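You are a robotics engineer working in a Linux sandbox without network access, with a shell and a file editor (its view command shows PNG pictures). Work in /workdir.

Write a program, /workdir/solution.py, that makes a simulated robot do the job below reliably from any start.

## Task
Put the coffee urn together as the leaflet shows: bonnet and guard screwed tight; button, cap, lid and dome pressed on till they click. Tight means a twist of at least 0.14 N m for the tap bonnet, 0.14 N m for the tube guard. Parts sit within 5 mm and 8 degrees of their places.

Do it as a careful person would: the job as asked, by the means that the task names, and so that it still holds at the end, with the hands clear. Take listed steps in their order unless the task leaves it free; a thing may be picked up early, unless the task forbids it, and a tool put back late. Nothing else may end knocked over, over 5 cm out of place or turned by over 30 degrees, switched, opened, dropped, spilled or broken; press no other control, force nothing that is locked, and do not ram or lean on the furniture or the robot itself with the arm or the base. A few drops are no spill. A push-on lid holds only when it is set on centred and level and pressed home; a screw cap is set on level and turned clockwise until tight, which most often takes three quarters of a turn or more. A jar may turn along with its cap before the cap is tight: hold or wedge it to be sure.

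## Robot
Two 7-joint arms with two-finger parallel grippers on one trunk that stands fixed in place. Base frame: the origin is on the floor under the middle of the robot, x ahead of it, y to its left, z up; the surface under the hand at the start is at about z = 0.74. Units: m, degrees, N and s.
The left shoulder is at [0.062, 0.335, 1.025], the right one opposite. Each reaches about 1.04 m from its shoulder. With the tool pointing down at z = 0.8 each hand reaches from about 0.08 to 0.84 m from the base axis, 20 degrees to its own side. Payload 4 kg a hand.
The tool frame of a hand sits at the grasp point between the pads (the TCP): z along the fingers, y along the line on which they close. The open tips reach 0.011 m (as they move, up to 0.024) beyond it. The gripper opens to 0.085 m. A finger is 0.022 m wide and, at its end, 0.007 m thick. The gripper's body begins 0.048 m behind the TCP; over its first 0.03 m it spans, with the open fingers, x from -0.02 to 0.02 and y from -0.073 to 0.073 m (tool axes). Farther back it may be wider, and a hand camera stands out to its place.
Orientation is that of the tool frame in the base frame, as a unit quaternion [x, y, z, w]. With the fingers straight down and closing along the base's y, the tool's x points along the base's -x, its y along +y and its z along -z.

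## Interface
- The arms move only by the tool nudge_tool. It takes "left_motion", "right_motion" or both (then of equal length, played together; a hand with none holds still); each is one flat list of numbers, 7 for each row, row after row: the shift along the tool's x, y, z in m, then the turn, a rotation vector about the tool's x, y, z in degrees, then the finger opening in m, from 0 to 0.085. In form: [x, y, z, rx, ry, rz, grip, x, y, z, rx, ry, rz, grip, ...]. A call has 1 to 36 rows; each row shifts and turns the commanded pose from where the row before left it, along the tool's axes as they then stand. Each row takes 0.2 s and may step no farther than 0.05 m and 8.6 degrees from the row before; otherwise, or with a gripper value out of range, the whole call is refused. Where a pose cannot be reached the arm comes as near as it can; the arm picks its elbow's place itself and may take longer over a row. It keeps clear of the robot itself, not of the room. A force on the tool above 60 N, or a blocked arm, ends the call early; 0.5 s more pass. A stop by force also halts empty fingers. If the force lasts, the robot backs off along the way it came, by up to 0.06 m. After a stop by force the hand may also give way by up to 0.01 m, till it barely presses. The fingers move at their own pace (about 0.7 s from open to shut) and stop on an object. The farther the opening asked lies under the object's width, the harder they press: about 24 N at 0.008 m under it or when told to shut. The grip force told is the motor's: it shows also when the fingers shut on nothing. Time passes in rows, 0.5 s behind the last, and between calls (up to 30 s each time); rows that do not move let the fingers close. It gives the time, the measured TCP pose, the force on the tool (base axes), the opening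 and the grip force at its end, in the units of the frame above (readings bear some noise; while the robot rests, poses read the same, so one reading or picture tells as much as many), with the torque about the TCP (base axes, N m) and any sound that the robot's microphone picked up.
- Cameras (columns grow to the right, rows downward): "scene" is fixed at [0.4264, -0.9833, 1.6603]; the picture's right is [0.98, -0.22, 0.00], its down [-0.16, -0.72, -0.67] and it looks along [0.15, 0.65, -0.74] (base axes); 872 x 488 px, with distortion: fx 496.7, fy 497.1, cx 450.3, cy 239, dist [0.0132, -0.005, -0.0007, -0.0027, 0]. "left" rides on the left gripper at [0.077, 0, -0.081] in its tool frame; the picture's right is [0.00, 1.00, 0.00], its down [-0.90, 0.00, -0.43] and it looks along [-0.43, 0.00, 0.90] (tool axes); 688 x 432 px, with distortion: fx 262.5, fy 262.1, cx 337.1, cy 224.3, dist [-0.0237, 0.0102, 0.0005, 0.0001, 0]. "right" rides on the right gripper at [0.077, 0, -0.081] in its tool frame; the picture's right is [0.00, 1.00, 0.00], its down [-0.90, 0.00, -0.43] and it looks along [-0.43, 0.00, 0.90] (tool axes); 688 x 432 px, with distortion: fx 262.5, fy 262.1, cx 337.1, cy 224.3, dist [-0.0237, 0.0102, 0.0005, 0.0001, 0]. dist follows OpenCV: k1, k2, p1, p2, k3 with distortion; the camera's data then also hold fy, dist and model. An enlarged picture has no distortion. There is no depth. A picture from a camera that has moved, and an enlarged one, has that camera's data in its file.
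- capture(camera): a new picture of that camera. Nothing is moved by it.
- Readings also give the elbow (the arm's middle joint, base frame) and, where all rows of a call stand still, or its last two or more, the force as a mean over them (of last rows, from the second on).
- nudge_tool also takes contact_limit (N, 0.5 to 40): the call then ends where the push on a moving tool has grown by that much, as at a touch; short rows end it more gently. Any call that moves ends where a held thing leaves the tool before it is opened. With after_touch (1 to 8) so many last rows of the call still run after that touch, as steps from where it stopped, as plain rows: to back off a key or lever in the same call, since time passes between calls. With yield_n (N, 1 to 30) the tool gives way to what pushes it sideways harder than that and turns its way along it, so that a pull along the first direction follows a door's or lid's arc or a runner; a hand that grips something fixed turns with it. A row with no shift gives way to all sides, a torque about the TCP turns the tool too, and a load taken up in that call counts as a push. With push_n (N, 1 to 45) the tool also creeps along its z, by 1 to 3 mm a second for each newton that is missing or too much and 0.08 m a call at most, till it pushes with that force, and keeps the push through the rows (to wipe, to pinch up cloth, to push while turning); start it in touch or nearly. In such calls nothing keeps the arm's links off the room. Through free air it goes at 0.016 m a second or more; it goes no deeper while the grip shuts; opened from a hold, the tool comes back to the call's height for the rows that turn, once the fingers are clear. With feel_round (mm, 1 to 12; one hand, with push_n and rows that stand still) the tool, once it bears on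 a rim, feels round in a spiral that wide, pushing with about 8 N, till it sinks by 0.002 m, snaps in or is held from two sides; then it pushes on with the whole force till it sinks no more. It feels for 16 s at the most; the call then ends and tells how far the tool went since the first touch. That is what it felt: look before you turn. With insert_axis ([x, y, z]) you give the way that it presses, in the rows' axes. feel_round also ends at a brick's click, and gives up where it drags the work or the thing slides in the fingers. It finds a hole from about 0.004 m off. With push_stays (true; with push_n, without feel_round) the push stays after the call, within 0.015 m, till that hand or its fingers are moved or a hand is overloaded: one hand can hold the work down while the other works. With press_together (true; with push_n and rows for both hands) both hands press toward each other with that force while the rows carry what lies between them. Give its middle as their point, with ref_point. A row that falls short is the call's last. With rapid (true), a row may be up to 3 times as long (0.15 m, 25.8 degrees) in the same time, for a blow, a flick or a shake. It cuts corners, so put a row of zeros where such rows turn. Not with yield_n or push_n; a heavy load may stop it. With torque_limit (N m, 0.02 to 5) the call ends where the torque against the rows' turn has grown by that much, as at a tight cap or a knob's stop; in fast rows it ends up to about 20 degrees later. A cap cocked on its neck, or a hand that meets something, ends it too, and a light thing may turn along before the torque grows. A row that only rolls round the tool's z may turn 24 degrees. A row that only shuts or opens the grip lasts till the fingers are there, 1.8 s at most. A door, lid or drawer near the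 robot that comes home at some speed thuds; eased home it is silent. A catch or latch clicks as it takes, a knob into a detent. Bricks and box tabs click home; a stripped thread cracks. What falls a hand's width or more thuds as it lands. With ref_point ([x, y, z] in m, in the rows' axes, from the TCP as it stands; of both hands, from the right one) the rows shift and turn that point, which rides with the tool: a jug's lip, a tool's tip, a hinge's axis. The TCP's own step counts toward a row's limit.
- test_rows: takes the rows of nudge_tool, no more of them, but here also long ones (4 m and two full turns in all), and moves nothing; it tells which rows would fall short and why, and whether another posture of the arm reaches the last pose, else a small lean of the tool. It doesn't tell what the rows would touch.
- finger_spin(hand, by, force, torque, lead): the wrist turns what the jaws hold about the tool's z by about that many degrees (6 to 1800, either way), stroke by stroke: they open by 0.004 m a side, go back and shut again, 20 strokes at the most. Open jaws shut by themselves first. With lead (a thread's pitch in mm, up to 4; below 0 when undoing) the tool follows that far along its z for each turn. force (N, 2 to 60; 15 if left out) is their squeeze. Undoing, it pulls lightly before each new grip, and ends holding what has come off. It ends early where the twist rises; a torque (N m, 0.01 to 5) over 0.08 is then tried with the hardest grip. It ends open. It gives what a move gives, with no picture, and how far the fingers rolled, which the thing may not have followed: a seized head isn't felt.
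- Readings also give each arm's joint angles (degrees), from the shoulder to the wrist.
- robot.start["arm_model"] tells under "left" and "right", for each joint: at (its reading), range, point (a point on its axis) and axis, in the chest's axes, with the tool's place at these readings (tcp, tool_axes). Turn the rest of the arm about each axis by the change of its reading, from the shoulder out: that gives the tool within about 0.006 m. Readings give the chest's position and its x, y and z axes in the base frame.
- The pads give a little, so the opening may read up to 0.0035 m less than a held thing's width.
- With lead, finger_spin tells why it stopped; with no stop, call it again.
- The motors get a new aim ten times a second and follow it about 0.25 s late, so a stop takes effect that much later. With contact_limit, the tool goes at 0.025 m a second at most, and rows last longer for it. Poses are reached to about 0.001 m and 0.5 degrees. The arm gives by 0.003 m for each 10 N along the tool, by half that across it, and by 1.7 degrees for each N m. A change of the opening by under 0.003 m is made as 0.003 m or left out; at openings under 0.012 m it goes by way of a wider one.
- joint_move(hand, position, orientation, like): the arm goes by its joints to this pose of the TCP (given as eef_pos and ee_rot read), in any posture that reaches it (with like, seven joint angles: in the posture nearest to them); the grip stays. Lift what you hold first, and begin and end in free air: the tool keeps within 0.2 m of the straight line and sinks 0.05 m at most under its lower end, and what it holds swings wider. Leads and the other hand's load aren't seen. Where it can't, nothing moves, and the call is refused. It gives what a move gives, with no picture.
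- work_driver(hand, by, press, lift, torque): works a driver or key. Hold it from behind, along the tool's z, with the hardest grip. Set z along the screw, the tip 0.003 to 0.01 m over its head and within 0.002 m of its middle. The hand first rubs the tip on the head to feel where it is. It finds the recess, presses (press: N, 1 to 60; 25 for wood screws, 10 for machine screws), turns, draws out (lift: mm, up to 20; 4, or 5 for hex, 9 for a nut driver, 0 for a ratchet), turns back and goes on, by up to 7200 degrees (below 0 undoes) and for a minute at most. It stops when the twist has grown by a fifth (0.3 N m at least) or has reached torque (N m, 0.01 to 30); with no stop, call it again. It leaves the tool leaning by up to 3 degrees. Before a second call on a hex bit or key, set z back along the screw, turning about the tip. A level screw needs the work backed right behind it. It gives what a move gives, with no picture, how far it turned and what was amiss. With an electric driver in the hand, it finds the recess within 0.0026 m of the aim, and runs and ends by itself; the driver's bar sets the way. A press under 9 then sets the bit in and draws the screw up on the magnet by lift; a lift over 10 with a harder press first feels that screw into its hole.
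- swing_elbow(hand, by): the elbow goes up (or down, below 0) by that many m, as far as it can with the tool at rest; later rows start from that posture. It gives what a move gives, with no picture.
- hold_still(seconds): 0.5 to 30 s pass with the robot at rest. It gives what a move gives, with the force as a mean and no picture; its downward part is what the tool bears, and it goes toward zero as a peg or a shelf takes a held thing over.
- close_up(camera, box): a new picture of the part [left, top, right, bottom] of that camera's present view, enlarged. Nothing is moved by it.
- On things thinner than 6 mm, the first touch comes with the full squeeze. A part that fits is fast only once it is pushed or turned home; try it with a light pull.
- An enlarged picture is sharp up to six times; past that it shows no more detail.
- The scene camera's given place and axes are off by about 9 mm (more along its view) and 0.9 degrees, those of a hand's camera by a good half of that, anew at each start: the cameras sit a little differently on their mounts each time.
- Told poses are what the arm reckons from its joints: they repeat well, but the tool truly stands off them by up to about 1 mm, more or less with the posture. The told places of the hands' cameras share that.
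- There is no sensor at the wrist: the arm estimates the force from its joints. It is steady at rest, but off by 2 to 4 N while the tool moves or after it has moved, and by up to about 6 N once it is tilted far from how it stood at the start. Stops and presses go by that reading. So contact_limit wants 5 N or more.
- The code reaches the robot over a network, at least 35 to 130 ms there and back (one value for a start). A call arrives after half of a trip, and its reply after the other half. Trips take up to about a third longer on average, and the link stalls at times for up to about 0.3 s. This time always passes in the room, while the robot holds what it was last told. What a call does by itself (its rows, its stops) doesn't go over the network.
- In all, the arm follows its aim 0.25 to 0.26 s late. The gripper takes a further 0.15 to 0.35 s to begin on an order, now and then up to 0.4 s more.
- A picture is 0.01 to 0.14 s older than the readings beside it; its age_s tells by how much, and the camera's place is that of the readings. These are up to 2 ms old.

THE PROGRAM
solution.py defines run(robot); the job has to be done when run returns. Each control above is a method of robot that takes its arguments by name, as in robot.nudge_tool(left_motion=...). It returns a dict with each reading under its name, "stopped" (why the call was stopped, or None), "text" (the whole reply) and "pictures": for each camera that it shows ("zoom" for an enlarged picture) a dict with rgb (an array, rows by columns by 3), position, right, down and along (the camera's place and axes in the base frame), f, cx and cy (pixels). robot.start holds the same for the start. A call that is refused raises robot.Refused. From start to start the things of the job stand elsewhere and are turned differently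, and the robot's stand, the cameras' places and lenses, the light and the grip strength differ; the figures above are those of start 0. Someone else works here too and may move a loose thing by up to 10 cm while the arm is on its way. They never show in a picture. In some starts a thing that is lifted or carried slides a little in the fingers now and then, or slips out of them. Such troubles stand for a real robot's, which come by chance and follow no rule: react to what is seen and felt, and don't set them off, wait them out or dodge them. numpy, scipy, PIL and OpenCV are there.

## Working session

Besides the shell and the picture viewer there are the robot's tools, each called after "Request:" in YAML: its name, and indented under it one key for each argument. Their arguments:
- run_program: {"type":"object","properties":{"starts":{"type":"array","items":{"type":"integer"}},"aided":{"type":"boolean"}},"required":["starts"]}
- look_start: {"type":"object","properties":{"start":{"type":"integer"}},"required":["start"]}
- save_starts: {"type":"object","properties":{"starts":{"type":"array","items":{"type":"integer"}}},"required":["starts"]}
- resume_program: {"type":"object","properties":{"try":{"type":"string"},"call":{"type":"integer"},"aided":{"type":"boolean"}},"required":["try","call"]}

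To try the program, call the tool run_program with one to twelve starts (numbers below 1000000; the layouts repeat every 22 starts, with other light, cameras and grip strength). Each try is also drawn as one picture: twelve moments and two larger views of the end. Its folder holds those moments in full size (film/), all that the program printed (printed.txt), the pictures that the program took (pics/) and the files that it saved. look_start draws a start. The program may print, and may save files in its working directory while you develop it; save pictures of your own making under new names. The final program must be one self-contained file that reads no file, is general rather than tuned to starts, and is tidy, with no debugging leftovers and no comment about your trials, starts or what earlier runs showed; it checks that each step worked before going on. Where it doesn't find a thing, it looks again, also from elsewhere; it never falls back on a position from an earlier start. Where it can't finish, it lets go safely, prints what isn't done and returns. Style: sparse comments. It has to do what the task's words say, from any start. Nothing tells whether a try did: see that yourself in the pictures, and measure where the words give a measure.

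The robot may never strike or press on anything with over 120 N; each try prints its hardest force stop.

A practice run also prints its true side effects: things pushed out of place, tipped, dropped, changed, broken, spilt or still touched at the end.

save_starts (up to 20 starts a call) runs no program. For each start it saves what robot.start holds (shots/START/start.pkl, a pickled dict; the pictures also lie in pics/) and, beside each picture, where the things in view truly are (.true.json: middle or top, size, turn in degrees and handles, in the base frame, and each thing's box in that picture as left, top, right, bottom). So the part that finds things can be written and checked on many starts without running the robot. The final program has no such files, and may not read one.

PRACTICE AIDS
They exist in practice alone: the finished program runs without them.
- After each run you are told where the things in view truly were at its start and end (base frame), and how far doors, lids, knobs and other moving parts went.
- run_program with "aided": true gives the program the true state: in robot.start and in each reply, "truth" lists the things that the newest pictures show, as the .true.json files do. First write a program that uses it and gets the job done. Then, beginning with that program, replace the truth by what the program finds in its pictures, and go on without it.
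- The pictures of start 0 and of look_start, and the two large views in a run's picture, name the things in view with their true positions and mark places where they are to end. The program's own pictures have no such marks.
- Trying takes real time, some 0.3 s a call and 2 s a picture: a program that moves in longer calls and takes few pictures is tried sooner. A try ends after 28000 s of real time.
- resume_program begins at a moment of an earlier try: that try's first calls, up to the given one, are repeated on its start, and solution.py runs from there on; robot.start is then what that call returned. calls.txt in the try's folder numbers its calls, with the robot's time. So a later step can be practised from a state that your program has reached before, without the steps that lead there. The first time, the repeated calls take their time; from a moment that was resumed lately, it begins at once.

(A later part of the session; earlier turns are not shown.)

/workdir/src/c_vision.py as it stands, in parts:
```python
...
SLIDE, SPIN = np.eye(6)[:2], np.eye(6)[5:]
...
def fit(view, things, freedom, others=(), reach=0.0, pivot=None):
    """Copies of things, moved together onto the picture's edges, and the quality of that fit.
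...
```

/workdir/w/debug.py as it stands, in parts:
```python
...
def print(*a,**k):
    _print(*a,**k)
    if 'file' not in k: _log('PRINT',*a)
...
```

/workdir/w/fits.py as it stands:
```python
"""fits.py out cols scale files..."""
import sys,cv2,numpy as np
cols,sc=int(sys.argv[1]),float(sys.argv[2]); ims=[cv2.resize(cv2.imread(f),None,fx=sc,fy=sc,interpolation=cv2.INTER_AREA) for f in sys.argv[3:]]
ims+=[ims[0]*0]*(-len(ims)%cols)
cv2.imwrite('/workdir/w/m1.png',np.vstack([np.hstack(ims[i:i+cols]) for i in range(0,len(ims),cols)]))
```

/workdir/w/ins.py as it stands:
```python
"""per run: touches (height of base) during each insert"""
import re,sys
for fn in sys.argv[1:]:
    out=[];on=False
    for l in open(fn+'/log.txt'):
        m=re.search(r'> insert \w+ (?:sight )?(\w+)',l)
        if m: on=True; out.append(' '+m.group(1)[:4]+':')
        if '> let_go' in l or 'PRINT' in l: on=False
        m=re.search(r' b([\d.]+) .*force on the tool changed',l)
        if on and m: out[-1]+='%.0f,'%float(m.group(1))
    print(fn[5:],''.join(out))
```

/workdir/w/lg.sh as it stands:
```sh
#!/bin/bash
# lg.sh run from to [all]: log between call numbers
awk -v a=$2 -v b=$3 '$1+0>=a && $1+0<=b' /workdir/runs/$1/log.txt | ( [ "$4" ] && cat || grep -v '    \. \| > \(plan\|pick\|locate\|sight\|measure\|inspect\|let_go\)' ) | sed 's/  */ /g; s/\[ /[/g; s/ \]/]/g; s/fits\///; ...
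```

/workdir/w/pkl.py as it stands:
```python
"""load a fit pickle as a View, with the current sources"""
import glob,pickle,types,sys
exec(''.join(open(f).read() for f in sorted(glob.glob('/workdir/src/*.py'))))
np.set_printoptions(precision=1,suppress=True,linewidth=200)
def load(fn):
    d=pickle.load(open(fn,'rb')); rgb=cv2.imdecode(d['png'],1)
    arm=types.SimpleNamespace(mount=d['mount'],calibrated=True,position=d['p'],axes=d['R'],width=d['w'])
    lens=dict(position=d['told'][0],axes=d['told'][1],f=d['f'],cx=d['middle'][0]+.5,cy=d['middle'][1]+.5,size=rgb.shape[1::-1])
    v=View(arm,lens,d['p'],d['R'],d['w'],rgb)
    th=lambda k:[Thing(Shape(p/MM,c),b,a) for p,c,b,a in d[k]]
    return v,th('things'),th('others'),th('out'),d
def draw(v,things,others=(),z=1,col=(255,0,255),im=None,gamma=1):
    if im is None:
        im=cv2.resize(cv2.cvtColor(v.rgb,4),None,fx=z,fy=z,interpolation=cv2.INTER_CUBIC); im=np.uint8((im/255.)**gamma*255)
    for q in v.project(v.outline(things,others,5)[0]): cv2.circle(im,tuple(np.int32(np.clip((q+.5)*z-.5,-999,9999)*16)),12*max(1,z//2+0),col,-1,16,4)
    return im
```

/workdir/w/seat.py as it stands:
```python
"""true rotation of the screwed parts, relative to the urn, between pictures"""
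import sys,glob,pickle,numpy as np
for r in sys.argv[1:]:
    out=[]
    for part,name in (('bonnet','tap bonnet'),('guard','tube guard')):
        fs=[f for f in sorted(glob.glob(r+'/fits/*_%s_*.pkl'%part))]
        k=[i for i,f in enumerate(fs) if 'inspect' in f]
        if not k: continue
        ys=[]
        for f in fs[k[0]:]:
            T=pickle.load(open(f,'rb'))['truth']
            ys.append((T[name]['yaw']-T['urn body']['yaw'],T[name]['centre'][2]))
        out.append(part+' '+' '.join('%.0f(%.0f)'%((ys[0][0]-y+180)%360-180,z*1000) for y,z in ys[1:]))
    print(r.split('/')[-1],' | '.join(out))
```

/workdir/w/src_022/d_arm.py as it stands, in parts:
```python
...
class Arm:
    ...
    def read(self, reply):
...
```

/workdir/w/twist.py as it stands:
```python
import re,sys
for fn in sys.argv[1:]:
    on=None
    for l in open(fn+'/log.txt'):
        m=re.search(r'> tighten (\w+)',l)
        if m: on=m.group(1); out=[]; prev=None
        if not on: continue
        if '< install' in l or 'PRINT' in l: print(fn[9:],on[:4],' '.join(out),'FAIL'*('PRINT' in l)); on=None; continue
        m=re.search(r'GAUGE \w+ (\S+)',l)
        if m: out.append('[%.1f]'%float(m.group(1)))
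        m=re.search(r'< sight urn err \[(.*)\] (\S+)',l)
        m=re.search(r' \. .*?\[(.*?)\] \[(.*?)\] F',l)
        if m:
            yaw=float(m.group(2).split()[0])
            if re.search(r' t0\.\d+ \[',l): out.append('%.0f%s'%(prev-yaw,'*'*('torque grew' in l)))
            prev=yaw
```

Request:
run_program:
  starts: [13,16,17,18,22,23,24,26]
  aided: true

```text
start 13: the program ran to its end; ended at 895 s after 570 calls; force stops 0; side effects: none; picture: runs/023_start13/film.png
truly, at the start (base frame, m): urn body middle [0.667, -0.174, 0.842], turned -170.0 degrees; tap plunger middle [0.403, -0.562, 0.765], turned -106.0 degrees; sight tube middle [0.605, -0.477, 0.787], turned -65.0 degrees; pump stem middle [0.698, -0.409, 0.804], turned 19.0 degrees; spacer sleeve middle [0.423, -0.234, 0.75], turned -29.0 degrees; coffee basket middle [0.746, 0.085, 0.76], turned -83.0 degrees; spreader plate middle [0.724, 0.296, 0.749], turned 112.0 degrees; tap bonnet middle [0.577, -0.357, 0.747], turned -17.0 degrees; tap button middle [0.692, -0.476, 0.749], turned -159.0 degrees; tube guard middle [0.486, -0.4, 0.752], turned 18.0 degrees; guard cap middle [0.47, -0.271, 0.747], turned 90.0 degrees; urn lid middle [0.484, 0.149, 0.76], turned -126.0 degrees; lid dome middle [0.42, -0.028, 0.754], turned -164.0 degrees; tube holder middle [0.605, -0.477, 0.751], turned -65.0 degrees
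truly, at the end (base frame, m): urn body middle [0.665, -0.172, 0.842], turned -170.0 degrees; sight tube middle [0.655, -0.115, 0.878], turned 30.0 degrees; pump stem middle [0.675, -0.225, 0.872], turned 36.0 degrees; spacer sleeve middle [0.675, -0.226, 0.871], turned 80.0 degrees; coffee basket middle [0.676, -0.225, 0.901], turned -88.0 degrees; spreader plate middle [0.675, -0.224, 0.93], turned 10.0 degrees; tap bonnet middle [0.645, -0.055, 0.843], turned 62.0 degrees; tap button middle [0.645, -0.055, 0.867], turned -91.0 degrees; tube guard middle [0.655, -0.115, 0.88], turned 122.0 degrees; guard cap middle [0.655, -0.115, 0.924], turned -108.0 degrees; urn lid middle [0.674, -0.225, 0.958], turned -164.0 degrees; lid dome middle [0.674, -0.225, 0.983], turned -104.0 degrees; tube holder middle [0.605, -0.477, 0.751], turned -65.0 degrees
The urn is together.
calls 570, robot time 895, cpu 69, mem 381 MB

start 16: the program ran to its end; ended at 1152 s after 700 calls; force stops 0; side effects: none; picture: runs/023_start16/film.png
truly, at the start (base frame, m): urn body middle [0.612, -0.005, 0.842], turned -89.0 degrees; tap plunger middle [0.661, -0.313, 0.765], turned 174.0 degrees; sight tube middle [0.6, -0.33, 0.787], turned -69.0 degrees; pump stem middle [0.775, -0.167, 0.804], turned 67.0 degrees; spacer sleeve middle [0.448, -0.306, 0.75], turned 75.0 degrees; coffee basket middle [0.664, 0.204, 0.76], turned -11.0 degrees; spreader plate middle [0.765, 0.405, 0.749], turned -101.0 degrees; tap bonnet middle [0.528, -0.33, 0.747], turned 10.0 degrees; tap button middle [0.694, -0.157, 0.749], turned 67.0 degrees; tube guard middle [0.414, -0.181, 0.752], turned 39.0 degrees; guard cap middle [0.758, -0.266, 0.747], turned -118.0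 degrees; urn lid middle [0.553, 0.406, 0.76], turned 48.0 degrees; lid dome middle [0.544, 0.166, 0.754], turned 128.0 degrees; tube holder middle [0.6, -0.33, 0.751], turned -69.0 degrees
truly, at the end (base frame, m): urn body middle [0.604, -0.008, 0.842], turned -89.0 degrees; tap plunger middle [0.486, -0.011, 0.843], turned -152.0 degrees; sight tube middle [0.545, -0.01, 0.878], turned -66.0 degrees; coffee basket middle [0.658, -0.006, 0.901], turned -53.0 degrees; spreader plate middle [0.657, -0.007, 0.93], turned -142.0 degrees; tap bonnet middle [0.485, -0.011, 0.843], turned 47.0 degrees; tap button middle [0.486, -0.011, 0.867], turned -165.0 degrees; tube guard middle [0.545, -0.009, 0.88], turned -62.0 degrees; guard cap middle [0.545, -0.009, 0.924], turned -149.0 degrees; urn lid middle [0.657, -0.007, 0.958], turned 84.0 degrees; lid dome middle [0.657, -0.007, 0.983], turned 43.0 degrees; tube holder middle [0.6, -0.33, 0.751], turned -69.0 degrees
Trying again: the guard slipped out of the fingers.
Trying again: the cap slipped out of the fingers.
Trying again: the cap is not where it was.
Trying again: the cap is not where it was.
The urn is together.
calls 700, robot time 1152, cpu 106, mem 394 MB

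start 17: the program ran to its end; ended at 1006 s after 655 calls; force stops 0; side effects: none; picture: runs/023_start17/film.png
truly, at the start (base frame, m): urn body middle [0.737, -0.173, 0.842], turned 84.0 degrees; tap plunger middle [0.579, -0.635, 0.765], turned 145.0 degrees; sight tube middle [0.566, -0.436, 0.787], turned -106.0 degrees; pump stem middle [0.695, -0.349, 0.804], turned 84.0 degrees; spacer sleeve middle [0.537, -0.269, 0.75], turned 138.0 degrees; coffee basket middle [0.493, -0.033, 0.76], turned 0.0 degrees; spreader plate middle [0.737, 0.109, 0.749], turned 101.0 degrees; tap bonnet middle [0.497, -0.331, 0.747], turned -57.0 degrees; tap button middle [0.73, -0.53, 0.749], turned -113.0 degrees; tube guard middle [0.56, -0.54, 0.752], turned -122.0 degrees; guard cap middle [0.49, -0.483, 0.747], turned -113.0 degrees; urn lid middle [0.503, 0.195, 0.76], turned -26.0 degrees; lid dome middle [0.541, -0.203, 0.754], turned 11.0 degrees; tube holder middle [0.566, -0.436, 0.751], turned -106.0 degrees
truly, at the end (base frame, m): urn body middle [0.717, -0.172, 0.842], turned 80.0 degrees; sight tube middle [0.775, -0.181, 0.878], turned -158.0 degrees; pump stem middle [0.664, -0.163, 0.872], turned 86.0 degrees; spacer sleeve middle [0.664, -0.163, 0.871], turned -160.0 degrees; coffee basket middle [0.664, -0.163, 0.901], turned -95.0 degrees; spreader plate middle [0.664, -0.163, 0.93], turned 84.0 degrees; tap bonnet middle [0.834, -0.192, 0.843], turned -108.0 degrees; tap button middle [0.834, -0.192, 0.867], turned -132.0 degrees; tube guard middle [0.775, -0.182, 0.88], turned 11.0 degrees; guard cap middle [0.775, -0.182, 0.924], turned -156.0 degrees; urn lid middle [0.665, -0.163, 0.958], turned -76.0 degrees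; lid dome middle [0.665, -0.163, 0.983], turned 102.0 degrees; tube holder middle [0.565, -0.436, 0.751], turned -106.0 degrees
Trying again: the plunger has shifted in the fingers.
The urn is together.
calls 655, robot time 1006, cpu 64, mem 381 MB

start 18: the program ran to its end; ended at 874 s after 575 calls; force stops 0; side effects: none; picture: runs/023_start18/film.png
truly, at the start (base frame, m): urn body middle [0.63, -0.15, 0.842], turned -90.0 degrees; tap plunger middle [0.518, -0.45, 0.765], turned -5.0 degrees; sight tube middle [0.716, -0.397, 0.787], turned -117.0 degrees; pump stem middle [0.613, -0.369, 0.804], turned -93.0 degrees; spacer sleeve middle [0.754, -0.322, 0.75], turned 34.0 degrees; coffee basket middle [0.73, 0.061, 0.76], turned -173.0 degrees; spreader plate middle [0.759, 0.246, 0.749], turned -78.0 degrees; tap bonnet middle [0.597, -0.292, 0.747], turned -49.0 degrees; tap button middle [0.567, -0.541, 0.749], turned -140.0 degrees; tube guard middle [0.45, -0.514, 0.752], turned 153.0 degrees; guard cap middle [0.709, -0.507, 0.747], turned 149.0 degrees; urn lid middle [0.503, 0.104, 0.76], turned -31.0 degrees; lid dome middle [0.437, -0.247, 0.754], turned -5.0 degrees
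truly, at the end (base frame, m): urn body middle [0.625, -0.152, 0.842], turned -93.0 degrees; tap plunger middle [0.507, -0.146, 0.843], turned 45.0 degrees; sight tube middle [0.567, -0.149, 0.878], turned -108.0 degrees; pump stem middle [0.679, -0.154, 0.872], turned -73.0 degrees; spacer sleeve middle [0.68, -0.154, 0.871], turned 35.0 degrees; coffee basket middle [0.68, -0.154, 0.901], turned -172.0 degrees; spreader plate middle [0.68, -0.155, 0.93], turned -169.0 degrees; tap bonnet middle [0.507, -0.146, 0.843], turned -29.0 degrees; tap button middle [0.507, -0.146, 0.867], turned -96.0 degrees; tube guard middle [0.567, -0.149, 0.88], turned -64.0 degrees; guard cap middle [0.567, -0.149, 0.924], turned -175.0 degrees; urn lid middle [0.678, -0.154, 0.958], turned -74.0 degrees; lid dome middle [0.678, -0.154, 0.983], turned 102.0 degrees
The urn is together.
calls 575, robot time 874, cpu 69, mem 385 MB

start 22: the program ran to its end; ended at 852 s after 531 calls; force stops 0; side effects: none; picture: runs/023_start22/film.png
truly, at the start (base frame, m): urn body middle [0.642, -0.22, 0.842], turned 96.0 degrees; tap plunger middle [0.48, 0.033, 0.765], turned -32.0 degrees; sight tube middle [0.741, -0.58, 0.787], turned -103.0 degrees; pump stem middle [0.544, -0.442, 0.804], turned 113.0 degrees; spacer sleeve middle [0.525, -0.592, 0.75], turned 69.0 degrees; coffee basket middle [0.711, 0.007, 0.76], turned -75.0 degrees; spreader plate middle [0.751, 0.188, 0.749], turned 33.0 degrees; tap bonnet middle [0.659, -0.413, 0.747], turned -20.0 degrees; tap button middle [0.518, -0.501, 0.749], turned 1.0 degrees; tube guard middle [0.429, -0.183, 0.752], turned 114.0 degrees; guard cap middle [0.425, -0.385, 0.747], turned 116.0 degrees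; urn lid middle [0.51, 0.166, 0.76], turned 10.0 degrees; lid dome middle [0.531, -0.017, 0.754], turned 85.0 degrees
truly, at the end (base frame, m): urn body middle [0.645, -0.217, 0.842], turned 93.0 degrees; tap plunger middle [0.764, -0.21, 0.843], turned -5.0 degrees; sight tube middle [0.704, -0.214, 0.878], turned -74.0 degrees; pump stem middle [0.593, -0.221, 0.872], turned 137.0 degrees; coffee basket middle [0.592, -0.221, 0.901], turned -92.0 degrees; spreader plate middle [0.592, -0.221, 0.93], turned 67.0 degrees; tap bonnet middle [0.764, -0.21, 0.843], turned 40.0 degrees; tap button middle [0.764, -0.21, 0.867], turned -46.0 degrees; tube guard middle [0.704, -0.214, 0.88], turned 53.0 degrees; guard cap middle [0.704, -0.214, 0.924], turned 28.0 degrees; urn lid middle [0.592, -0.221, 0.958], turned -26.0 degrees; lid dome middle [0.592, -0.221, 0.983], turned 63.0 degrees
The urn is together.
calls 531, robot time 852, cpu 60, mem 378 MB

start 23: the program ran to its end; ended at 855 s after 539 calls; force stops 0; side effects: none; picture: runs/023_start23/film.png
truly, at the start (base frame, m): urn body middle [0.686, -0.174, 0.842], turned -83.0 degrees; tap plunger middle [0.754, -0.346, 0.765], turned 158.0 degrees; sight tube middle [0.603, -0.343, 0.787], turned -104.0 degrees; pump stem middle [0.501, -0.365, 0.804], turned 14.0 degrees; spacer sleeve middle [0.707, -0.366, 0.75], turned 68.0 degrees; coffee basket middle [0.674, 0.106, 0.76], turned -102.0 degrees; spreader plate middle [0.923, 0.215, 0.749], turned 113.0 degrees; tap bonnet middle [0.624, -0.457, 0.747], turned 44.0 degrees; tap button middle [0.476, -0.187, 0.749], turned -148.0 degrees; tube guard middle [0.522, 0.04, 0.752], turned 176.0 degrees; guard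 cap middle [0.683, -0.432, 0.747], turned 123.0 degrees; urn lid middle [0.613, 0.353, 0.76], turned -44.0 degrees; lid dome middle [0.653, -0.017, 0.754], turned 62.0 degrees; tube holder middle [0.603, -0.343, 0.751], turned -104.0 degrees
truly, at the end (base frame, m): urn body middle [0.683, -0.176, 0.842], turned -86.0 degrees; tap plunger middle [0.564, -0.184, 0.843], turned 155.0 degrees; sight tube middle [0.624, -0.18, 0.878], turned -89.0 degrees; pump stem middle [0.736, -0.172, 0.872], turned 92.0 degrees; spacer sleeve middle [0.737, -0.172, 0.871], turned 96.0 degrees; coffee basket middle [0.737, -0.171, 0.901], turned -141.0 degrees; spreader plate middle [0.735, -0.172, 0.93], turned -8.0 degrees; tap bonnet middle [0.564, -0.184, 0.843], turned 108.0 degrees; tap button middle [0.564, -0.184, 0.867], turned -168.0 degrees; tube guard middle [0.624, -0.18, 0.88], turned -104.0 degrees; guard cap middle [0.624, -0.18, 0.924], turned 148.0 degrees; urn lid middle [0.736, -0.172, 0.958], turned -122.0 degrees; lid dome middle [0.736, -0.172, 0.983], turned 92.0 degrees; tube holder middle [0.603, -0.343, 0.751], turned -104.0 degrees
Trying again: the bonnet is not where it was.
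The urn is together.
calls 539, robot time 854, cpu 60, mem 387 MB

start 24: the program ran to its end; ended at 818 s after 505 calls; force stops 0; side effects: none; picture: runs/023_start24/film.png
truly, at the start (base frame, m): urn body middle [0.595, -0.092, 0.842], turned -81.0 degrees; tap plunger middle [0.506, -0.265, 0.765], turned -104.0 degrees; sight tube middle [0.602, -0.303, 0.787], turned -81.0 degrees; pump stem middle [0.449, -0.518, 0.804], turned 118.0 degrees; spacer sleeve middle [0.388, -0.155, 0.75], turned -118.0 degrees; coffee basket middle [0.649, 0.12, 0.76], turned 5.0 degrees; spreader plate middle [0.675, 0.386, 0.749], turned -153.0 degrees; tap bonnet middle [0.576, -0.375, 0.747], turned -142.0 degrees; tap button middle [0.401, -0.307, 0.749], turned 23.0 degrees; tube guard middle [0.541, 0.111, 0.752], turned 88.0 degrees; guard cap middle [0.596, -0.436, 0.747], turned 119.0 degrees; urn lid middle [0.472, 0.396, 0.76], turned -68.0 degrees; lid dome middle [0.381, 0.036, 0.754], turned -62.0 degrees; tube holder middle [0.602, -0.303, 0.751], turned -81.0 degrees
truly, at the end (base frame, m): urn body middle [0.592, -0.094, 0.842], turned -82.0 degrees; tap plunger middle [0.475, -0.111, 0.843], turned -68.0 degrees; sight tube middle [0.534, -0.103, 0.878], turned -73.0 degrees; spacer sleeve middle [0.646, -0.087, 0.871], turned 83.0 degrees; coffee basket middle [0.646, -0.087, 0.901], turned 49.0 degrees; spreader plate middle [0.646, -0.087, 0.93], turned -134.0 degrees; tap bonnet middle [0.475, -0.111, 0.843], turned -110.0 degrees; tap button middle [0.475, -0.111, 0.867], turned 77.0 degrees; tube guard middle [0.534, -0.103, 0.88], turned 35.0 degrees; guard cap middle [0.534, -0.103, 0.924], turned 157.0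 degrees; urn lid middle [0.645, -0.087, 0.958], turned 172.0 degrees; lid dome middle [0.645, -0.087, 0.983], turned 2.0 degrees; tube holder middle [0.602, -0.303, 0.751], turned -81.0 degrees
The urn is together.
calls 505, robot time 818, cpu 56, mem 382 MB

start 26: the program ran to its end; ended at 885 s after 547 calls; force stops 0; side effects: none; picture: runs/023_start26/film.png
truly, at the start (base frame, m): urn body middle [0.58, -0.05, 0.842], turned -90.0 degrees; tap plunger middle [0.389, 0.062, 0.765], turned -100.0 degrees; sight tube middle [0.668, -0.364, 0.787], turned -68.0 degrees; pump stem middle [0.565, -0.242, 0.804], turned 37.0 degrees; spacer sleeve middle [0.461, -0.388, 0.75], turned 93.0 degrees; coffee basket middle [0.738, 0.172, 0.76], turned 107.0 degrees; spreader plate middle [0.63, 0.359, 0.749], turned 82.0 degrees; tap bonnet middle [0.672, -0.258, 0.747], turned -95.0 degrees; tap button middle [0.455, -0.207, 0.749], turned 115.0 degrees; tube guard middle [0.54, -0.488, 0.752], turned -64.0 degrees; guard cap middle [0.542, -0.355, 0.747], turned -140.0 degrees; urn lid middle [0.472, 0.292, 0.76], turned 177.0 degrees; lid dome middle [0.387, -0.094, 0.754], turned -17.0 degrees; tube holder middle [0.668, -0.364, 0.751], turned -68.0 degrees
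truly, at the end (base frame, m): urn body middle [0.577, -0.052, 0.842], turned -93.0 degrees; tap plunger middle [0.458, -0.045, 0.843], turned -117.0 degrees; sight tube middle [0.518, -0.049, 0.878], turned -64.0 degrees; pump stem middle [0.63, -0.054, 0.872], turned 82.0 degrees; spacer sleeve middle [0.63, -0.054, 0.871], turned 30.0 degrees; coffee basket middle [0.63, -0.054, 0.901], turned 59.0 degrees; spreader plate middle [0.63, -0.054, 0.93], turned 108.0 degrees; tap bonnet middle [0.459, -0.046, 0.843], turned -61.0 degrees; tap button middle [0.458, -0.045, 0.867], turned 132.0 degrees; tube guard middle [0.519, -0.049, 0.88], turned 138.0 degrees; guard cap middle [0.519, -0.049, 0.924], turned -106.0 degrees; urn lid middle [0.631, -0.055, 0.958], turned -138.0 degrees; lid dome middle [0.631, -0.055, 0.983], turned -73.0 degrees; tube holder middle [0.668, -0.364, 0.751], turned -68.0 degrees
Trying again: the bonnet is not where it was.
Trying again: the basket slipped out of the fingers.
The urn is together.
calls 547, robot time 885, cpu 58, mem 386 MB
```

```bash
cd /workdir && python3 w/seat.py runs/023_*; python3 w/twist.py runs/023_*; python3 w/ins.py runs/023_*; grep "PRINT\|TRUTH\|< search\|< locate\|< plan" runs/023_start16/log.txt | sed 's/  */ /g' | cut -c1-150 | sed -n 1,70p
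```

```text
023_start13 bonnet 0(847) -6(843) -6(843) | guard 0(885) -4(880) -4(880)
023_start16 bonnet 0(847) 0(843) 0(843) | guard 0(885) 1(880) 1(880)
023_start17 bonnet 0(847) -1(843) -1(843) | guard 0(885) -1(880) -1(880)
023_start18 bonnet 0(847) -5(843) -5(843) | guard 0(885) 0(880) 0(880)
023_start22 bonnet 0(847) 0(843) 0(843) | guard 0(885) 0(880) 0(880)
023_start23 bonnet 0(847) -5(843) -5(843) | guard 0(885) 0(880) 0(880)
023_start24 bonnet 0(847) 0(843) 0(843) | guard 0(885) 1(880) 1(880)
023_start26 bonnet 0(847) -1(843) -1(843) | guard 0(885) 0(880) 0(880)
start13 bonn 188 188 187 188 188 112 21* 25* 29 5* 
start13 guar 188 188 187 188 187 112 30 13* 30 30 
start16 bonn 188 188 187 188 188 112 30 9* 13* 12* 
start16 guar 188 188 187 188 187 112 30 30 30 30 
start17 bonn 60 61 60 60 60 60 60 60 60 60 60 60 60 60 56* 19* 60 60 15 30 12* 12* 12* 
start17 guar 67 68 67 68 68 68 68 68 68 67 67 68 68 68 67 37 30 29 19* 30 
start18 bonn 187 188 188 188 187 113 29 3* 7* 6* 
start18 guar 187 188 188 188 188 112 30 30 30 4* 
start22 bonn 150 150 150 150 150 150 150 29 16* 18* 17* 
start22 guar 188 188 187 188 188 113 30 28* 30 30 
start23 bonn 187 187 187 188 188 112 30 5* 8* 8* 
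start23 guar 187 188 188 187 188 112 30 27* 6* 29 
start24 bonn 187 187 188 188 187 113 30 28* 29* 29* 
start24 guar 188 188 188 187 187 112 30 30 30 30 
start26 bonn 188 187 187 187 187 112 26* 13* 4* 3* 
start26 guar 188 188 188 188 188 113 30 15* 17* 30 
023_start13  plun: bonn: butt: tube: guar:108,101, cap:178, stem:69, slee: bask: spre: lid: dome:229,
023_start16  plun:78, bonn:101, butt:120, tube:96, guar:107,101, cap: cap:180, stem: slee: bask:144, spre:184, lid:202, dome:231,
023_start17  plun: plun: bonn:102, butt:121, tube: guar:101, cap:179, stem:68, slee: bask:142, spre:183, lid:200, dome:
023_start18  plun:78, bonn:100, butt:120, tube:108,108,108,108,108,108,108,108, guar:101, cap:179, stem: slee: bask:144, spre: lid:201, dome:230,
023_start22  plun: bonn: butt:120, tube:96, guar:108,100, cap:179, stem:69, slee: bask:142, spre: lid:200, dome:
023_start23  plun: bonn:103, butt: tube:96, guar:107,101, cap:178, stem:68, slee: bask: spre:182, lid:200, dome:
023_start24  plun:78, bonn:100, butt:119, tube:96, guar:102, cap:179, stem: slee: bask: spre: lid:199, dome:229,
023_start26  plun:78, bonn:100, butt: tube: guar:108,108,108,108,108,108,108,101, cap:178, stem:68, slee: bask: bask:142, spre:181, lid:200, dome:
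34 t44 < plan right [2.1 0. ] None [37.2 0. ] cpu0.2
37 t70 < locate err [-0.3 1.1 0. ] tilt 0.0/0 cpu0.1
54 t95 < plan right [0.6 0. ] None [37.4 0. ] cpu0.2
56 t98 < locate err [-0.7 1.6 0.5] tilt 0.0/0 cpu0.1
91 t150 TRUTH moved tap plunger [493. -8. 103.] -152.0 0 -> [490. -12. 103.] -151.0 0
91 t150 TRUTH moved tap bonnet [493. -8. 107.] 47.0 0 -> [490. -12. 106.] -141.0 0
137 t252 < plan right [-89.3 -10. ] None [ 52.3 -10. ] cpu0.2
142 t261 < locate err [ 0.9 -1.2 0.5] tilt 0.0/0 cpu0.1
164 t293 < plan right [0.5 0. ] None [4. 0.] cpu0.2
167 t297 < locate err [0.2 1.4 0.5] tilt 0.0/0 cpu0.1
183 t319 < plan right [ 45. -10.] [ 466. -250. 13.7] [ -0. -10.] cpu1.3
186 t324 < locate err [-1.6 1.2 0.4] tilt 91.6/92 cpu2.3
186 t324 < plan right [ 38.9 -10. ] [ 466. -250. 13.7] [ -0. -10.] cpu1.3
188 t329 < locate err [-1.6 1.2 0.4] tilt 91.6/92 cpu2.2
200 t348 < plan right [ 0. -30.] [ 510. -550. 0.] [-130.6 60. ] cpu1.5
202 t351 < locate err [-0.3 0.3 0.4] tilt 91.6/92 cpu2.5
221 t383 < plan right [-25.7 0. ] None [18.9 0. ] cpu0.2
226 t390 < locate err [-0.2 0.9 0. ] tilt 0.0/0 cpu0.1
231 t398 PRINT Trying again: the guard slipped out of the fingers.
239 t409 < search err [ 0.1 -0.9 0.4] tilt 91.6/92 cpu2.2
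239 t409 < plan right [ 45. -40.] [ 510. -550. 0.] [-115.6 50. ] cpu1.2
242 t417 < locate err [-0.9 0.7 0.4] tilt 91.6/92 cpu2.5
261 t450 < plan right [-25.6 0. ] None [18.9 0. ] cpu0.2
266 t456 < locate err [0.3 1.1 0. ] tilt 0.0/0 cpu0.1
345 t613 < plan right [ 5.6 10. ] None [34. 10.] cpu0.2
349 t619 < locate err [-0. 1.1 0.7] tilt 0.0/0 cpu0.1
355 t629 PRINT Trying again: the cap slipped out of the fingers.
365 t642 < search err [0. 0.7 0.7] tilt 0.0/180 cpu1.2
365 t642 < plan right [78.3 40. ] None [-11. 40.] cpu0.8
367 t646 < locate err [-1.5 1.5 0.6] tilt 180.0/180 cpu1.5
367 t646 < plan right [108.4 50. ] [ 530. -422.4 14.6] [ 90. -40.] cpu1.6
369 t651 < locate err [-2.1 -0.3 0.6] tilt 180.0/180 cpu1.8
385 t678 TRUTH moved guard cap [ 531. -426. 20.] -176.0 90 -> [ 530. -458. 7.] -100.0 180
386 t680 < plan right [-90. -30.] [490. 110. 0.] [-43.9 60. ] cpu1.5
392 t691 PRINT Trying again: the cap is not where it was.
401 t703 < search err [-0.6 1.7 7.6] tilt 90.0/180 cpu1.3
401 t703 < plan right [-90. -30.] [490. 110. 0.] [-43.9 60. ] cpu1.5
407 t715 PRINT Trying again: the cap is not where it was.
439 t761 < search err [1. 0.4 0.6] tilt 180.0/180 cpu4.4
439 t761 < plan right [-14.6 -30. ] [ 530. -437.7 14.6] [90. 60.] cpu1.4
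442 t770 < locate err [0.1 1.4 0.6] tilt 180.0/180 cpu1.4
458 t798 < plan right [ 90. -30.] [490. 110. 0.] [-43.9 60. ] cpu1.4
461 t804 < locate err [-2. 1.3 -0.4] tilt 90.0/90 cpu1.2
479 t838 < plan left [-27.7 0. ] None [-35.4 0. ] cpu0.3
485 t849 < locate err [-2.5 1. 0.7] tilt 0.0/0 cpu0.1
508 t876 < plan right [13.3 20. ] None [29.3 20. ] cpu0.1
514 t895 < locate err [0.2 1.1 0.2] tilt 0.0/0 cpu0.1
537 t931 < plan right [-100.8 10. ] None [28.9 10. ] cpu0.1
542 t938 < locate err [ 0.4 -1.1 0. ] tilt 0.0/0 cpu0.1
567 t977 TRUTH moved spacer sleeve [655. -8. 147.] -152.0 1 -> [657. -7. 131.] -151.0 0
570 t980 < plan left [17.9 10. ] None [-29.9 10. ] cpu0.1
574 t988 < locate err [-1.7 0.4 0. ] tilt 0.0/0 cpu0.2
597 t1024 < plan left [ 5.8 10. ] None [-29.9 10. ] cpu0.1
600 t1028 < locate err [-2. 0.9 0.5] tilt 0.0/0 cpu0.1
622 t1059 < plan left [-66.6 20. ] None [-29.9 20. ] cpu0.1
625 t1063 < locate err [-1.3 2. 0. ] tilt 0.0/0 cpu0.1
657 t1100 < plan left [55.6 20. ] None [-29.9 20. ] cpu0.2
661 t1107 < locate err [-0.9 -1.9 0. ] tilt 0.0/0 cpu0.1
700 t1152 PRINT The urn is together.
```

```bash
cd /workdir && W=150 w/lg.sh 023_start17 34 56 all | head -50; W=150 w/lg.sh 023_start17 57 125 | head -50
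```

```text
34 t51 . r swing b0.04216001616585417 [580.8 -240.6 330.7] [52.3 14.] F [-0.9 -1.1 -0.5] Tz0.07 T7+0.02 w85.1 q-11,24,-23 right hand out of reach, app
35 t53 . r 6 [500.5 -280.7 321.3] [90. -0.2] F [-0.9 -1.1 -0.4] Tz0.09 T7+0.09 w85.1 q-13,21,-29 
36 t53 < survey STATE 36 urn err [0.7 -2.5] 0.0 area [390. 1100. -880. 490.] plun:1 bonn:1 butt:1 sigh:1 guar:1 cap:1 stem:1 slee:0 bask:1 spre:1 lid:
36 t53 > install plunger
36 t53 > haul_urn
37 t80 . r 8 [788.8 -269.1 240.6] [66.2 36.9] F [0.3 -1.6 -1.2] Tz0.31 T7+0.07 w34.7 q-17,59,-30 
38 t82 . r swing b0.039093864347629056 [787.4 -269.5 238.6] [66.3 36.6] F [0.5 -0.8 0.6] Tz0.07 T7-0.04 w34.7 q-10,56,-4 right hand out of reach, appr
39 t84 . r 4 [878.4 -210.3 162.4] [55.5 50.1] F [0.9 1.5 0.7] Tz0.07 T7+0.01 w34.7 
39 t84 > sight right tap
40 t84 fit 001_plunger_sight q0.50 shift [-1.1 4.1 0.] turn 0.0
40 t84 < sight urn err [-0.7 -2.4] 1.3
41 t86 . r 1 [851.3 -191.1 155.3] [55.5 49.8] F [1.5 0.4 0.2] Tz0.00 T7-0.31 w34.7 
42 t87 . r 2 [850.4 -189. 156.1] [55.4 49.9] F [2.5 -1.7 1.6] Tz0.26 T7-0.12 w34.7 
43 t88 . r 2 [851. -189.6 155.8] [55.5 49.8] F [0.8 1.7 1.2] Tz0.08 T7+0.01 w34.7 
44 t91 . r 9 c6 [851. -189.5 115.4] [55.5 49.8] F [1.4 -0.9 1.4] Tz0.34 T7-0.01 w34.7 
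45 t92 . r 1 [851.8 -190.1 115.4] [55.4 49.9] F [2.1 -3.2 1.9] Tz0.38 T7-0.12 w22.8 
46 t97 TRUTH moved urn body [737. -173. 102.] 84.0 0 -> [712. -175. 103.] 82.0 0
46 t97 . r 25 [826. -198.1 116.7] [55.2 50.2] F [10.2 -0.7 0.5] Tz0.28 T7-0.07 w22.8 q-12,62,-14 
47 t100 . r 1 [826.5 -198.3 115.1] [55.4 50.1] F [3.8 -0.2 0.5] Tz0.56 T7+0.17 w35.6 
48 t101 . r 4 [822.3 -197.1 161.1] [55.2 50.1] F [1.6 1.8 -1.2] Tz0.14 T7-0.20 w35.6 
51 t103 . r 3 [794.4 -219.8 236.] [47.6 36.6] F [1.1 0.4 -0.4] Tz0.12 T7-0.11 w35.6 
52 t105 . r 6 [612.5 -319.1 307.] [23.8 18.3] F [2. -0.2 -0.2] Tz-0.03 T7-0.08 w35.6 q8,22,18 
53 t108 . r 6 [430.8 -419.6 379.3] [-0.1 0.1] F [0.1 -1.3 -0.5] Tz0.09 T7+0.09 w35.6 q8,9,26 
54 t110 . l 7 [483.1 200.9 350.] [-47.1 -0.3] F [-1.3 1.2 2.2] Tz0.15 T7+0.15 w85.1 q29,18,18 
55 t112 . l 7 [536.1 72.4 319.4] [-94.2 -0.] F [0. -0.5 1.7] Tz-0.08 T7-0.08 w85.1 q32,32,8 
81 t146 < plan right [29.8 20.] None [10.6 20.]
84 t154 fit 002_plunger_locate q0.69 shift [0.1 1.4 0.1] turn 0.0
84 t154 < locate err [0.8 0.6 0.] tilt 0.0/0
91 t162 > insert right plunger 
94 t168 fit 003_plunger_measure_load q0.18 shift [0.4 0. -0.] turn 0.8
94 t168 fit 004_plunger_measure_load q0.21 shift [2.2 0.4 0.3] turn 4.8
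94 t168 PRINT Trying again: the plunger has shifted in the fingers.
94 t168 > insert right plunger 
96 t170 fit 005_plunger_measure_load q0.61 shift [0.7 0.6 0.1] turn 0.2
96 t170 fit 006_plunger_measure_load q0.58 shift [1.2 0.6 -0.] turn 0.4
96 t170 < measure_load err [1.3 0.7 0.5] tilt 0.1/0
97 t170 fit 007_plunger_sight q0.60 shift [1.9 -1. 0.] turn 0.0
97 t170 < sight urn err [1.5 0.1] -0.2
104 t182 fit 008_plunger_inspect q0.72 shift [0.7 -0.1 1.6] turn 0.0
104 t182 < inspect err [2. 0.7 1.6] tilt 0.0/0
104 t182 < install STATE 104 cpu11.5
104 t182 > install bonnet
104 t182 < plan right [75.5 20.] None [25.5 20.]
108 t188 fit 009_bonnet_locate q0.65 shift [-0.3 1.4 0.2] turn 0.0
108 t188 < locate err [-0.1 1.5 0.5] tilt 0.0/0
114 t197 > insert right bonnet 
118 t204 fit 010_bonnet_measure_load q0.58 shift [0.6 0.5 0.6] turn 1.7
118 t204 fit 011_bonnet_measure_load q0.69 shift [1.1 0.8 0.6] turn 0.6
118 t204 < measure_load err [2. 1.4 2.7] tilt 0.5/0
119 t204 fit 012_bonnet_sight q0.48 shift [0.2 0.1 0.] turn 0.0
119 t204 < sight urn err [1.7 0.1] -0.2
```

```bash
cd /workdir && for a in "023_start18 tube" "023_start26 guard" "023_start16 cap"; do set -- $a; n=$(grep -n "> insert .*$2" runs/023_${1#023_}/log.txt | head -1 | cut -d: -f1); echo "== $a"; tail -n +$n runs/$1/log.txt | head -75 | awk '/> let_go|> search/{exit} {print}' | grep "c6\|fit \|< \|PRINT" | sed 's/  */ /g; s/\[ /[/g; s/stopped in row \([0-9]*\).*/TOUCH/; s/Tz.*T7[^ ]*//; s/fits.//' | cut -c1-120; done; python3 w/fits.py 4 0.5 runs/023_start18/fits/*tube_{meas,sight}*.jpg $(ls runs/023_start26/fits/*guard_{meas,sight}*.jpg | sort | sed -n 3,5p) runs/023_start17/fits/00[356]*.jpg
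```

```text
== 023_start18 tube
180 t301 fit 020_tube_measure_load q0.51 shift [-1.2 1.5 0.2] turn 0.8
180 t301 fit 021_tube_measure_load q0.52 shift [-3.9 1.3 -0.7] turn 1.0
180 t301 < measure_load err [-1.2 3.1 -0.4] tilt 2.5/0 cpu1.0
181 t301 fit 022_tube_sight q0.69 shift [0. 0.8 0. ] turn 0.0
181 t301 < sight urn err [1.2 0.5] -1.2 cpu0.2
185 t307 . r 13 c6 [571.1 -147.7 194.5] [5. 2.7] F [-0.1 1.2 0.5]  w10.1 b107.7 TOUCH
188 t311 . r 12 c6 [570.8 -147.8 194.5] [5. 2.7] F [-1.6 0.9 1.1]  w10.1 b107.7 TOUCH
191 t314 . r 12 c6 [571.3 -147.8 194.6] [5. 2.7] F [-2.1 1. 0.9]  w10.1 b107.8 TOUCH
197 t320 . r 12 c6 [570.1 -147.8 194.5] [5. 2.7] F [0.6 0.5 1.3]  w10.1 b107.7 TOUCH
204 t328 . r 12 c6 [571.5 -147.2 194.6] [5. 2.7] F [0.1 0.9 0.9]  w10.1 b107.8 TOUCH
211 t335 . r 12 c6 [571. -148.5 194.4] [5. 2.7] F [-0.1 0.6 -0.3]  w10.1 b107.6 TOUCH
218 t342 . r 12 c6 [570.7 -147. 194.4] [5. 2.7] F [-0.1 0.9 2.3]  w10.1 b107.6 TOUCH
225 t349 . r 12 c6 [571.8 -148.3 194.6] [5. 2.7] F [-1.5 2.3 2. ]  w10.1 b107.8 TOUCH
229 t352 fit 023_tube_measure_load q0.60 shift [0.7 -0.1 -0.1] turn 0.9
229 t352 fit 024_tube_measure_load q0.60 shift [2.8 0.1 -0.7] turn 2.5
229 t352 < measure_load err [0.7 3.1 -0.6] tilt 3.1/3 cpu1.2
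230 t352 fit 025_tube_sight q0.66 shift [0.1 -0.2 0. ] turn 0.0
230 t352 < sight urn err [1.3 0.5] -1.1 cpu0.2
233 t358 . r 13 c6 [571.3 -147.6 182.6] [5. -0.2] F [-3.6 0.8 4.8]  w10.1 b95.6 
== 023_start26 guard
228 t391 fit 029_guard_measure_load q0.70 shift [-0.6 -0.5 0.6] turn 0.6
228 t391 fit 030_guard_measure_load q0.70 shift [-0.6 -0.5 0.6] turn 0.6
228 t391 < measure_load err [-0.7 1.1 -0.1] tilt 0.4/1 cpu1.4
229 t391 fit 031_guard_sight q0.54 shift [0.3 1.1 0. ] turn 0.0
229 t391 < sight urn err [0.1 2.3] 0.8 cpu0.2
236 t404 . l 19 c6 [520.6 -47.5 203.6] [-25.1 0.1] F [-0.1 3.4 1.3]  w21.1 b111.9 
238 t407 . l 13 c6 [521. -47.6 200.1] [-25.1 0.1] F [1. 1.4 -0.3]  w21.1 b108.4 TOUCH
242 t411 . l 13 c6 [520.6 -47.3 200.2] [-25.1 0.3] F [-0.7 0.2 1.2]  w21.1 b108.5 TOUCH
246 t416 . l 13 c6 [520.6 -47.4 200.1] [-25.1 0.3] F [0.2 2.5 0.4]  w21.1 b108.4 TOUCH
249 t420 . l 13 c6 [519.5 -47. 200.1] [-25.1 0.3] F [-0.1 1.4 0.1]  w21.1 b108.4 TOUCH
252 t424 . l 13 c6 [520.1 -46.9 200.2] [-25.1 0.3] F [-0.4 0.7 0.5]  w21.1 b108.5 TOUCH
255 t428 . l 13 c6 [519.2 -47.5 200.2] [-25.1 0.4] F [-1. 1.3 0. ]  w21.1 b108.5 TOUCH
258 t431 . l 13 c6 [519.9 -46.4 200.1] [-25. 0.3] F [-1.3 1. 0.7]  w21.1 b108.4 TOUCH
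261 t436 . l 13 c6 [519.3 -48.3 193. ] [-25.1 0.4] F [-0.6 -0.8 0. ]  w21.1 b101.3 TOUCH
== 023_start16 cap
355 t629 PRINT Trying again: the cap slipped out of the fingers.
```

View /workdir/w/m1.png

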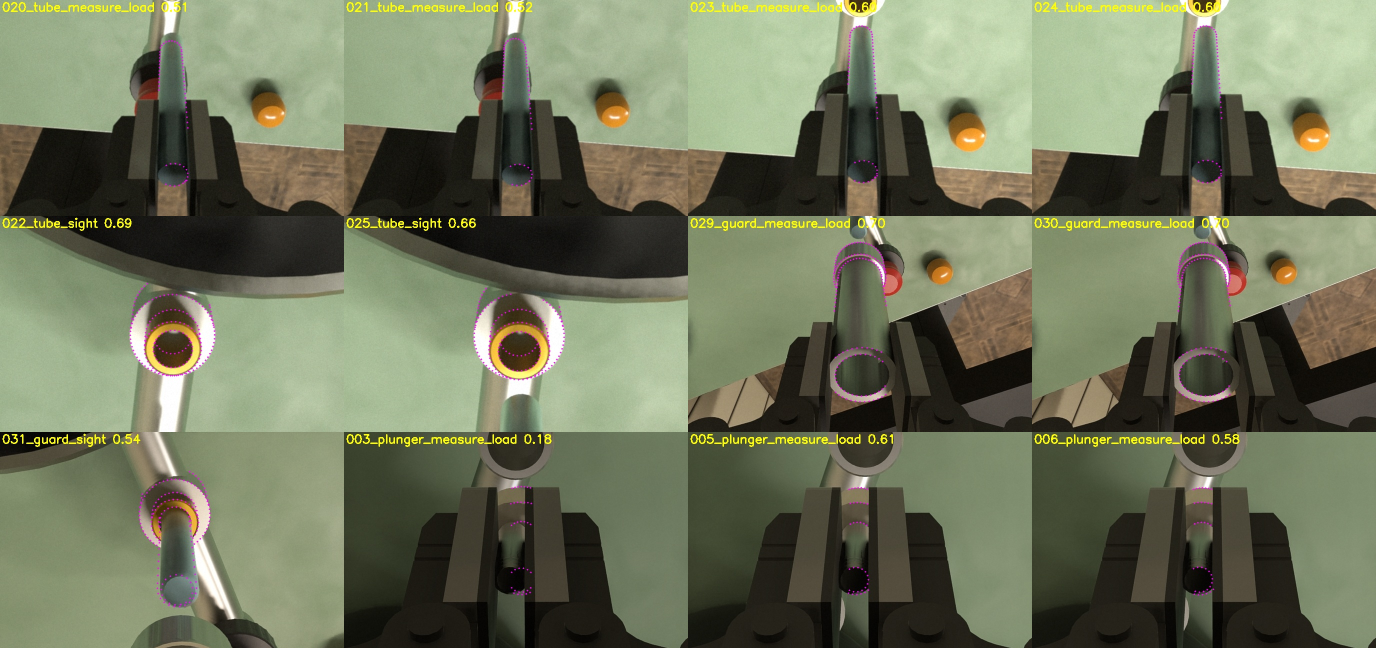

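```bash
cd /workdir && cat > w/t_sight.py <<'E'
exec(open('/workdir/w/pkl.py').read())
out=[]
for r in sorted(glob.glob('/workdir/runs/02[2-9]*')):
    for fn in sorted(glob.glob(r+'/fits/*_guard_sight.pkl'))[:1]:
        v,th,ot,o,d=load(fn); u=d['truth']['urn body']
        tube=[t for t in th if t.shape.colour=='blue']; rest=[t for t in th if t.shape.colour!='blue']
        a,qa=fit(v,th,SLIDE*0.004,ot,0.012); b,qb=fit(v,rest,SLIDE*0.004,ot+tube,0.012)
        out.append('%s q%.0f>%.0f d%s'%(r[-2:],qa*100,qb*100,(b[0].base-a[0].base)[:2]*1000))
print(' | '.join(out))
E
python3 w/t_sight.py
```

```text
10 q61>68 d[-0. -0.] | 15 q64>73 d[-0.  0.] | 16 q63>70 d[-0.  0.] | 18 q59>69 d[-0.   0.1] | 19 q66>69 d[-0. -0.] | t9 q54>66 d[0. 0.] | 13 q51>65 d[0. 0.] | 16 q59>68 d[-0.   0.1] | 17 q59>71 d[-0.  0.] | 18 q55>68 d[-0.   0.1] | 22 q52>62 d[-0.  0.] | 23 q59>73 d[ 0. -0.] | 24 q62>69 d[0. 0.] | 26 q54>71 d[0. 0.]
```

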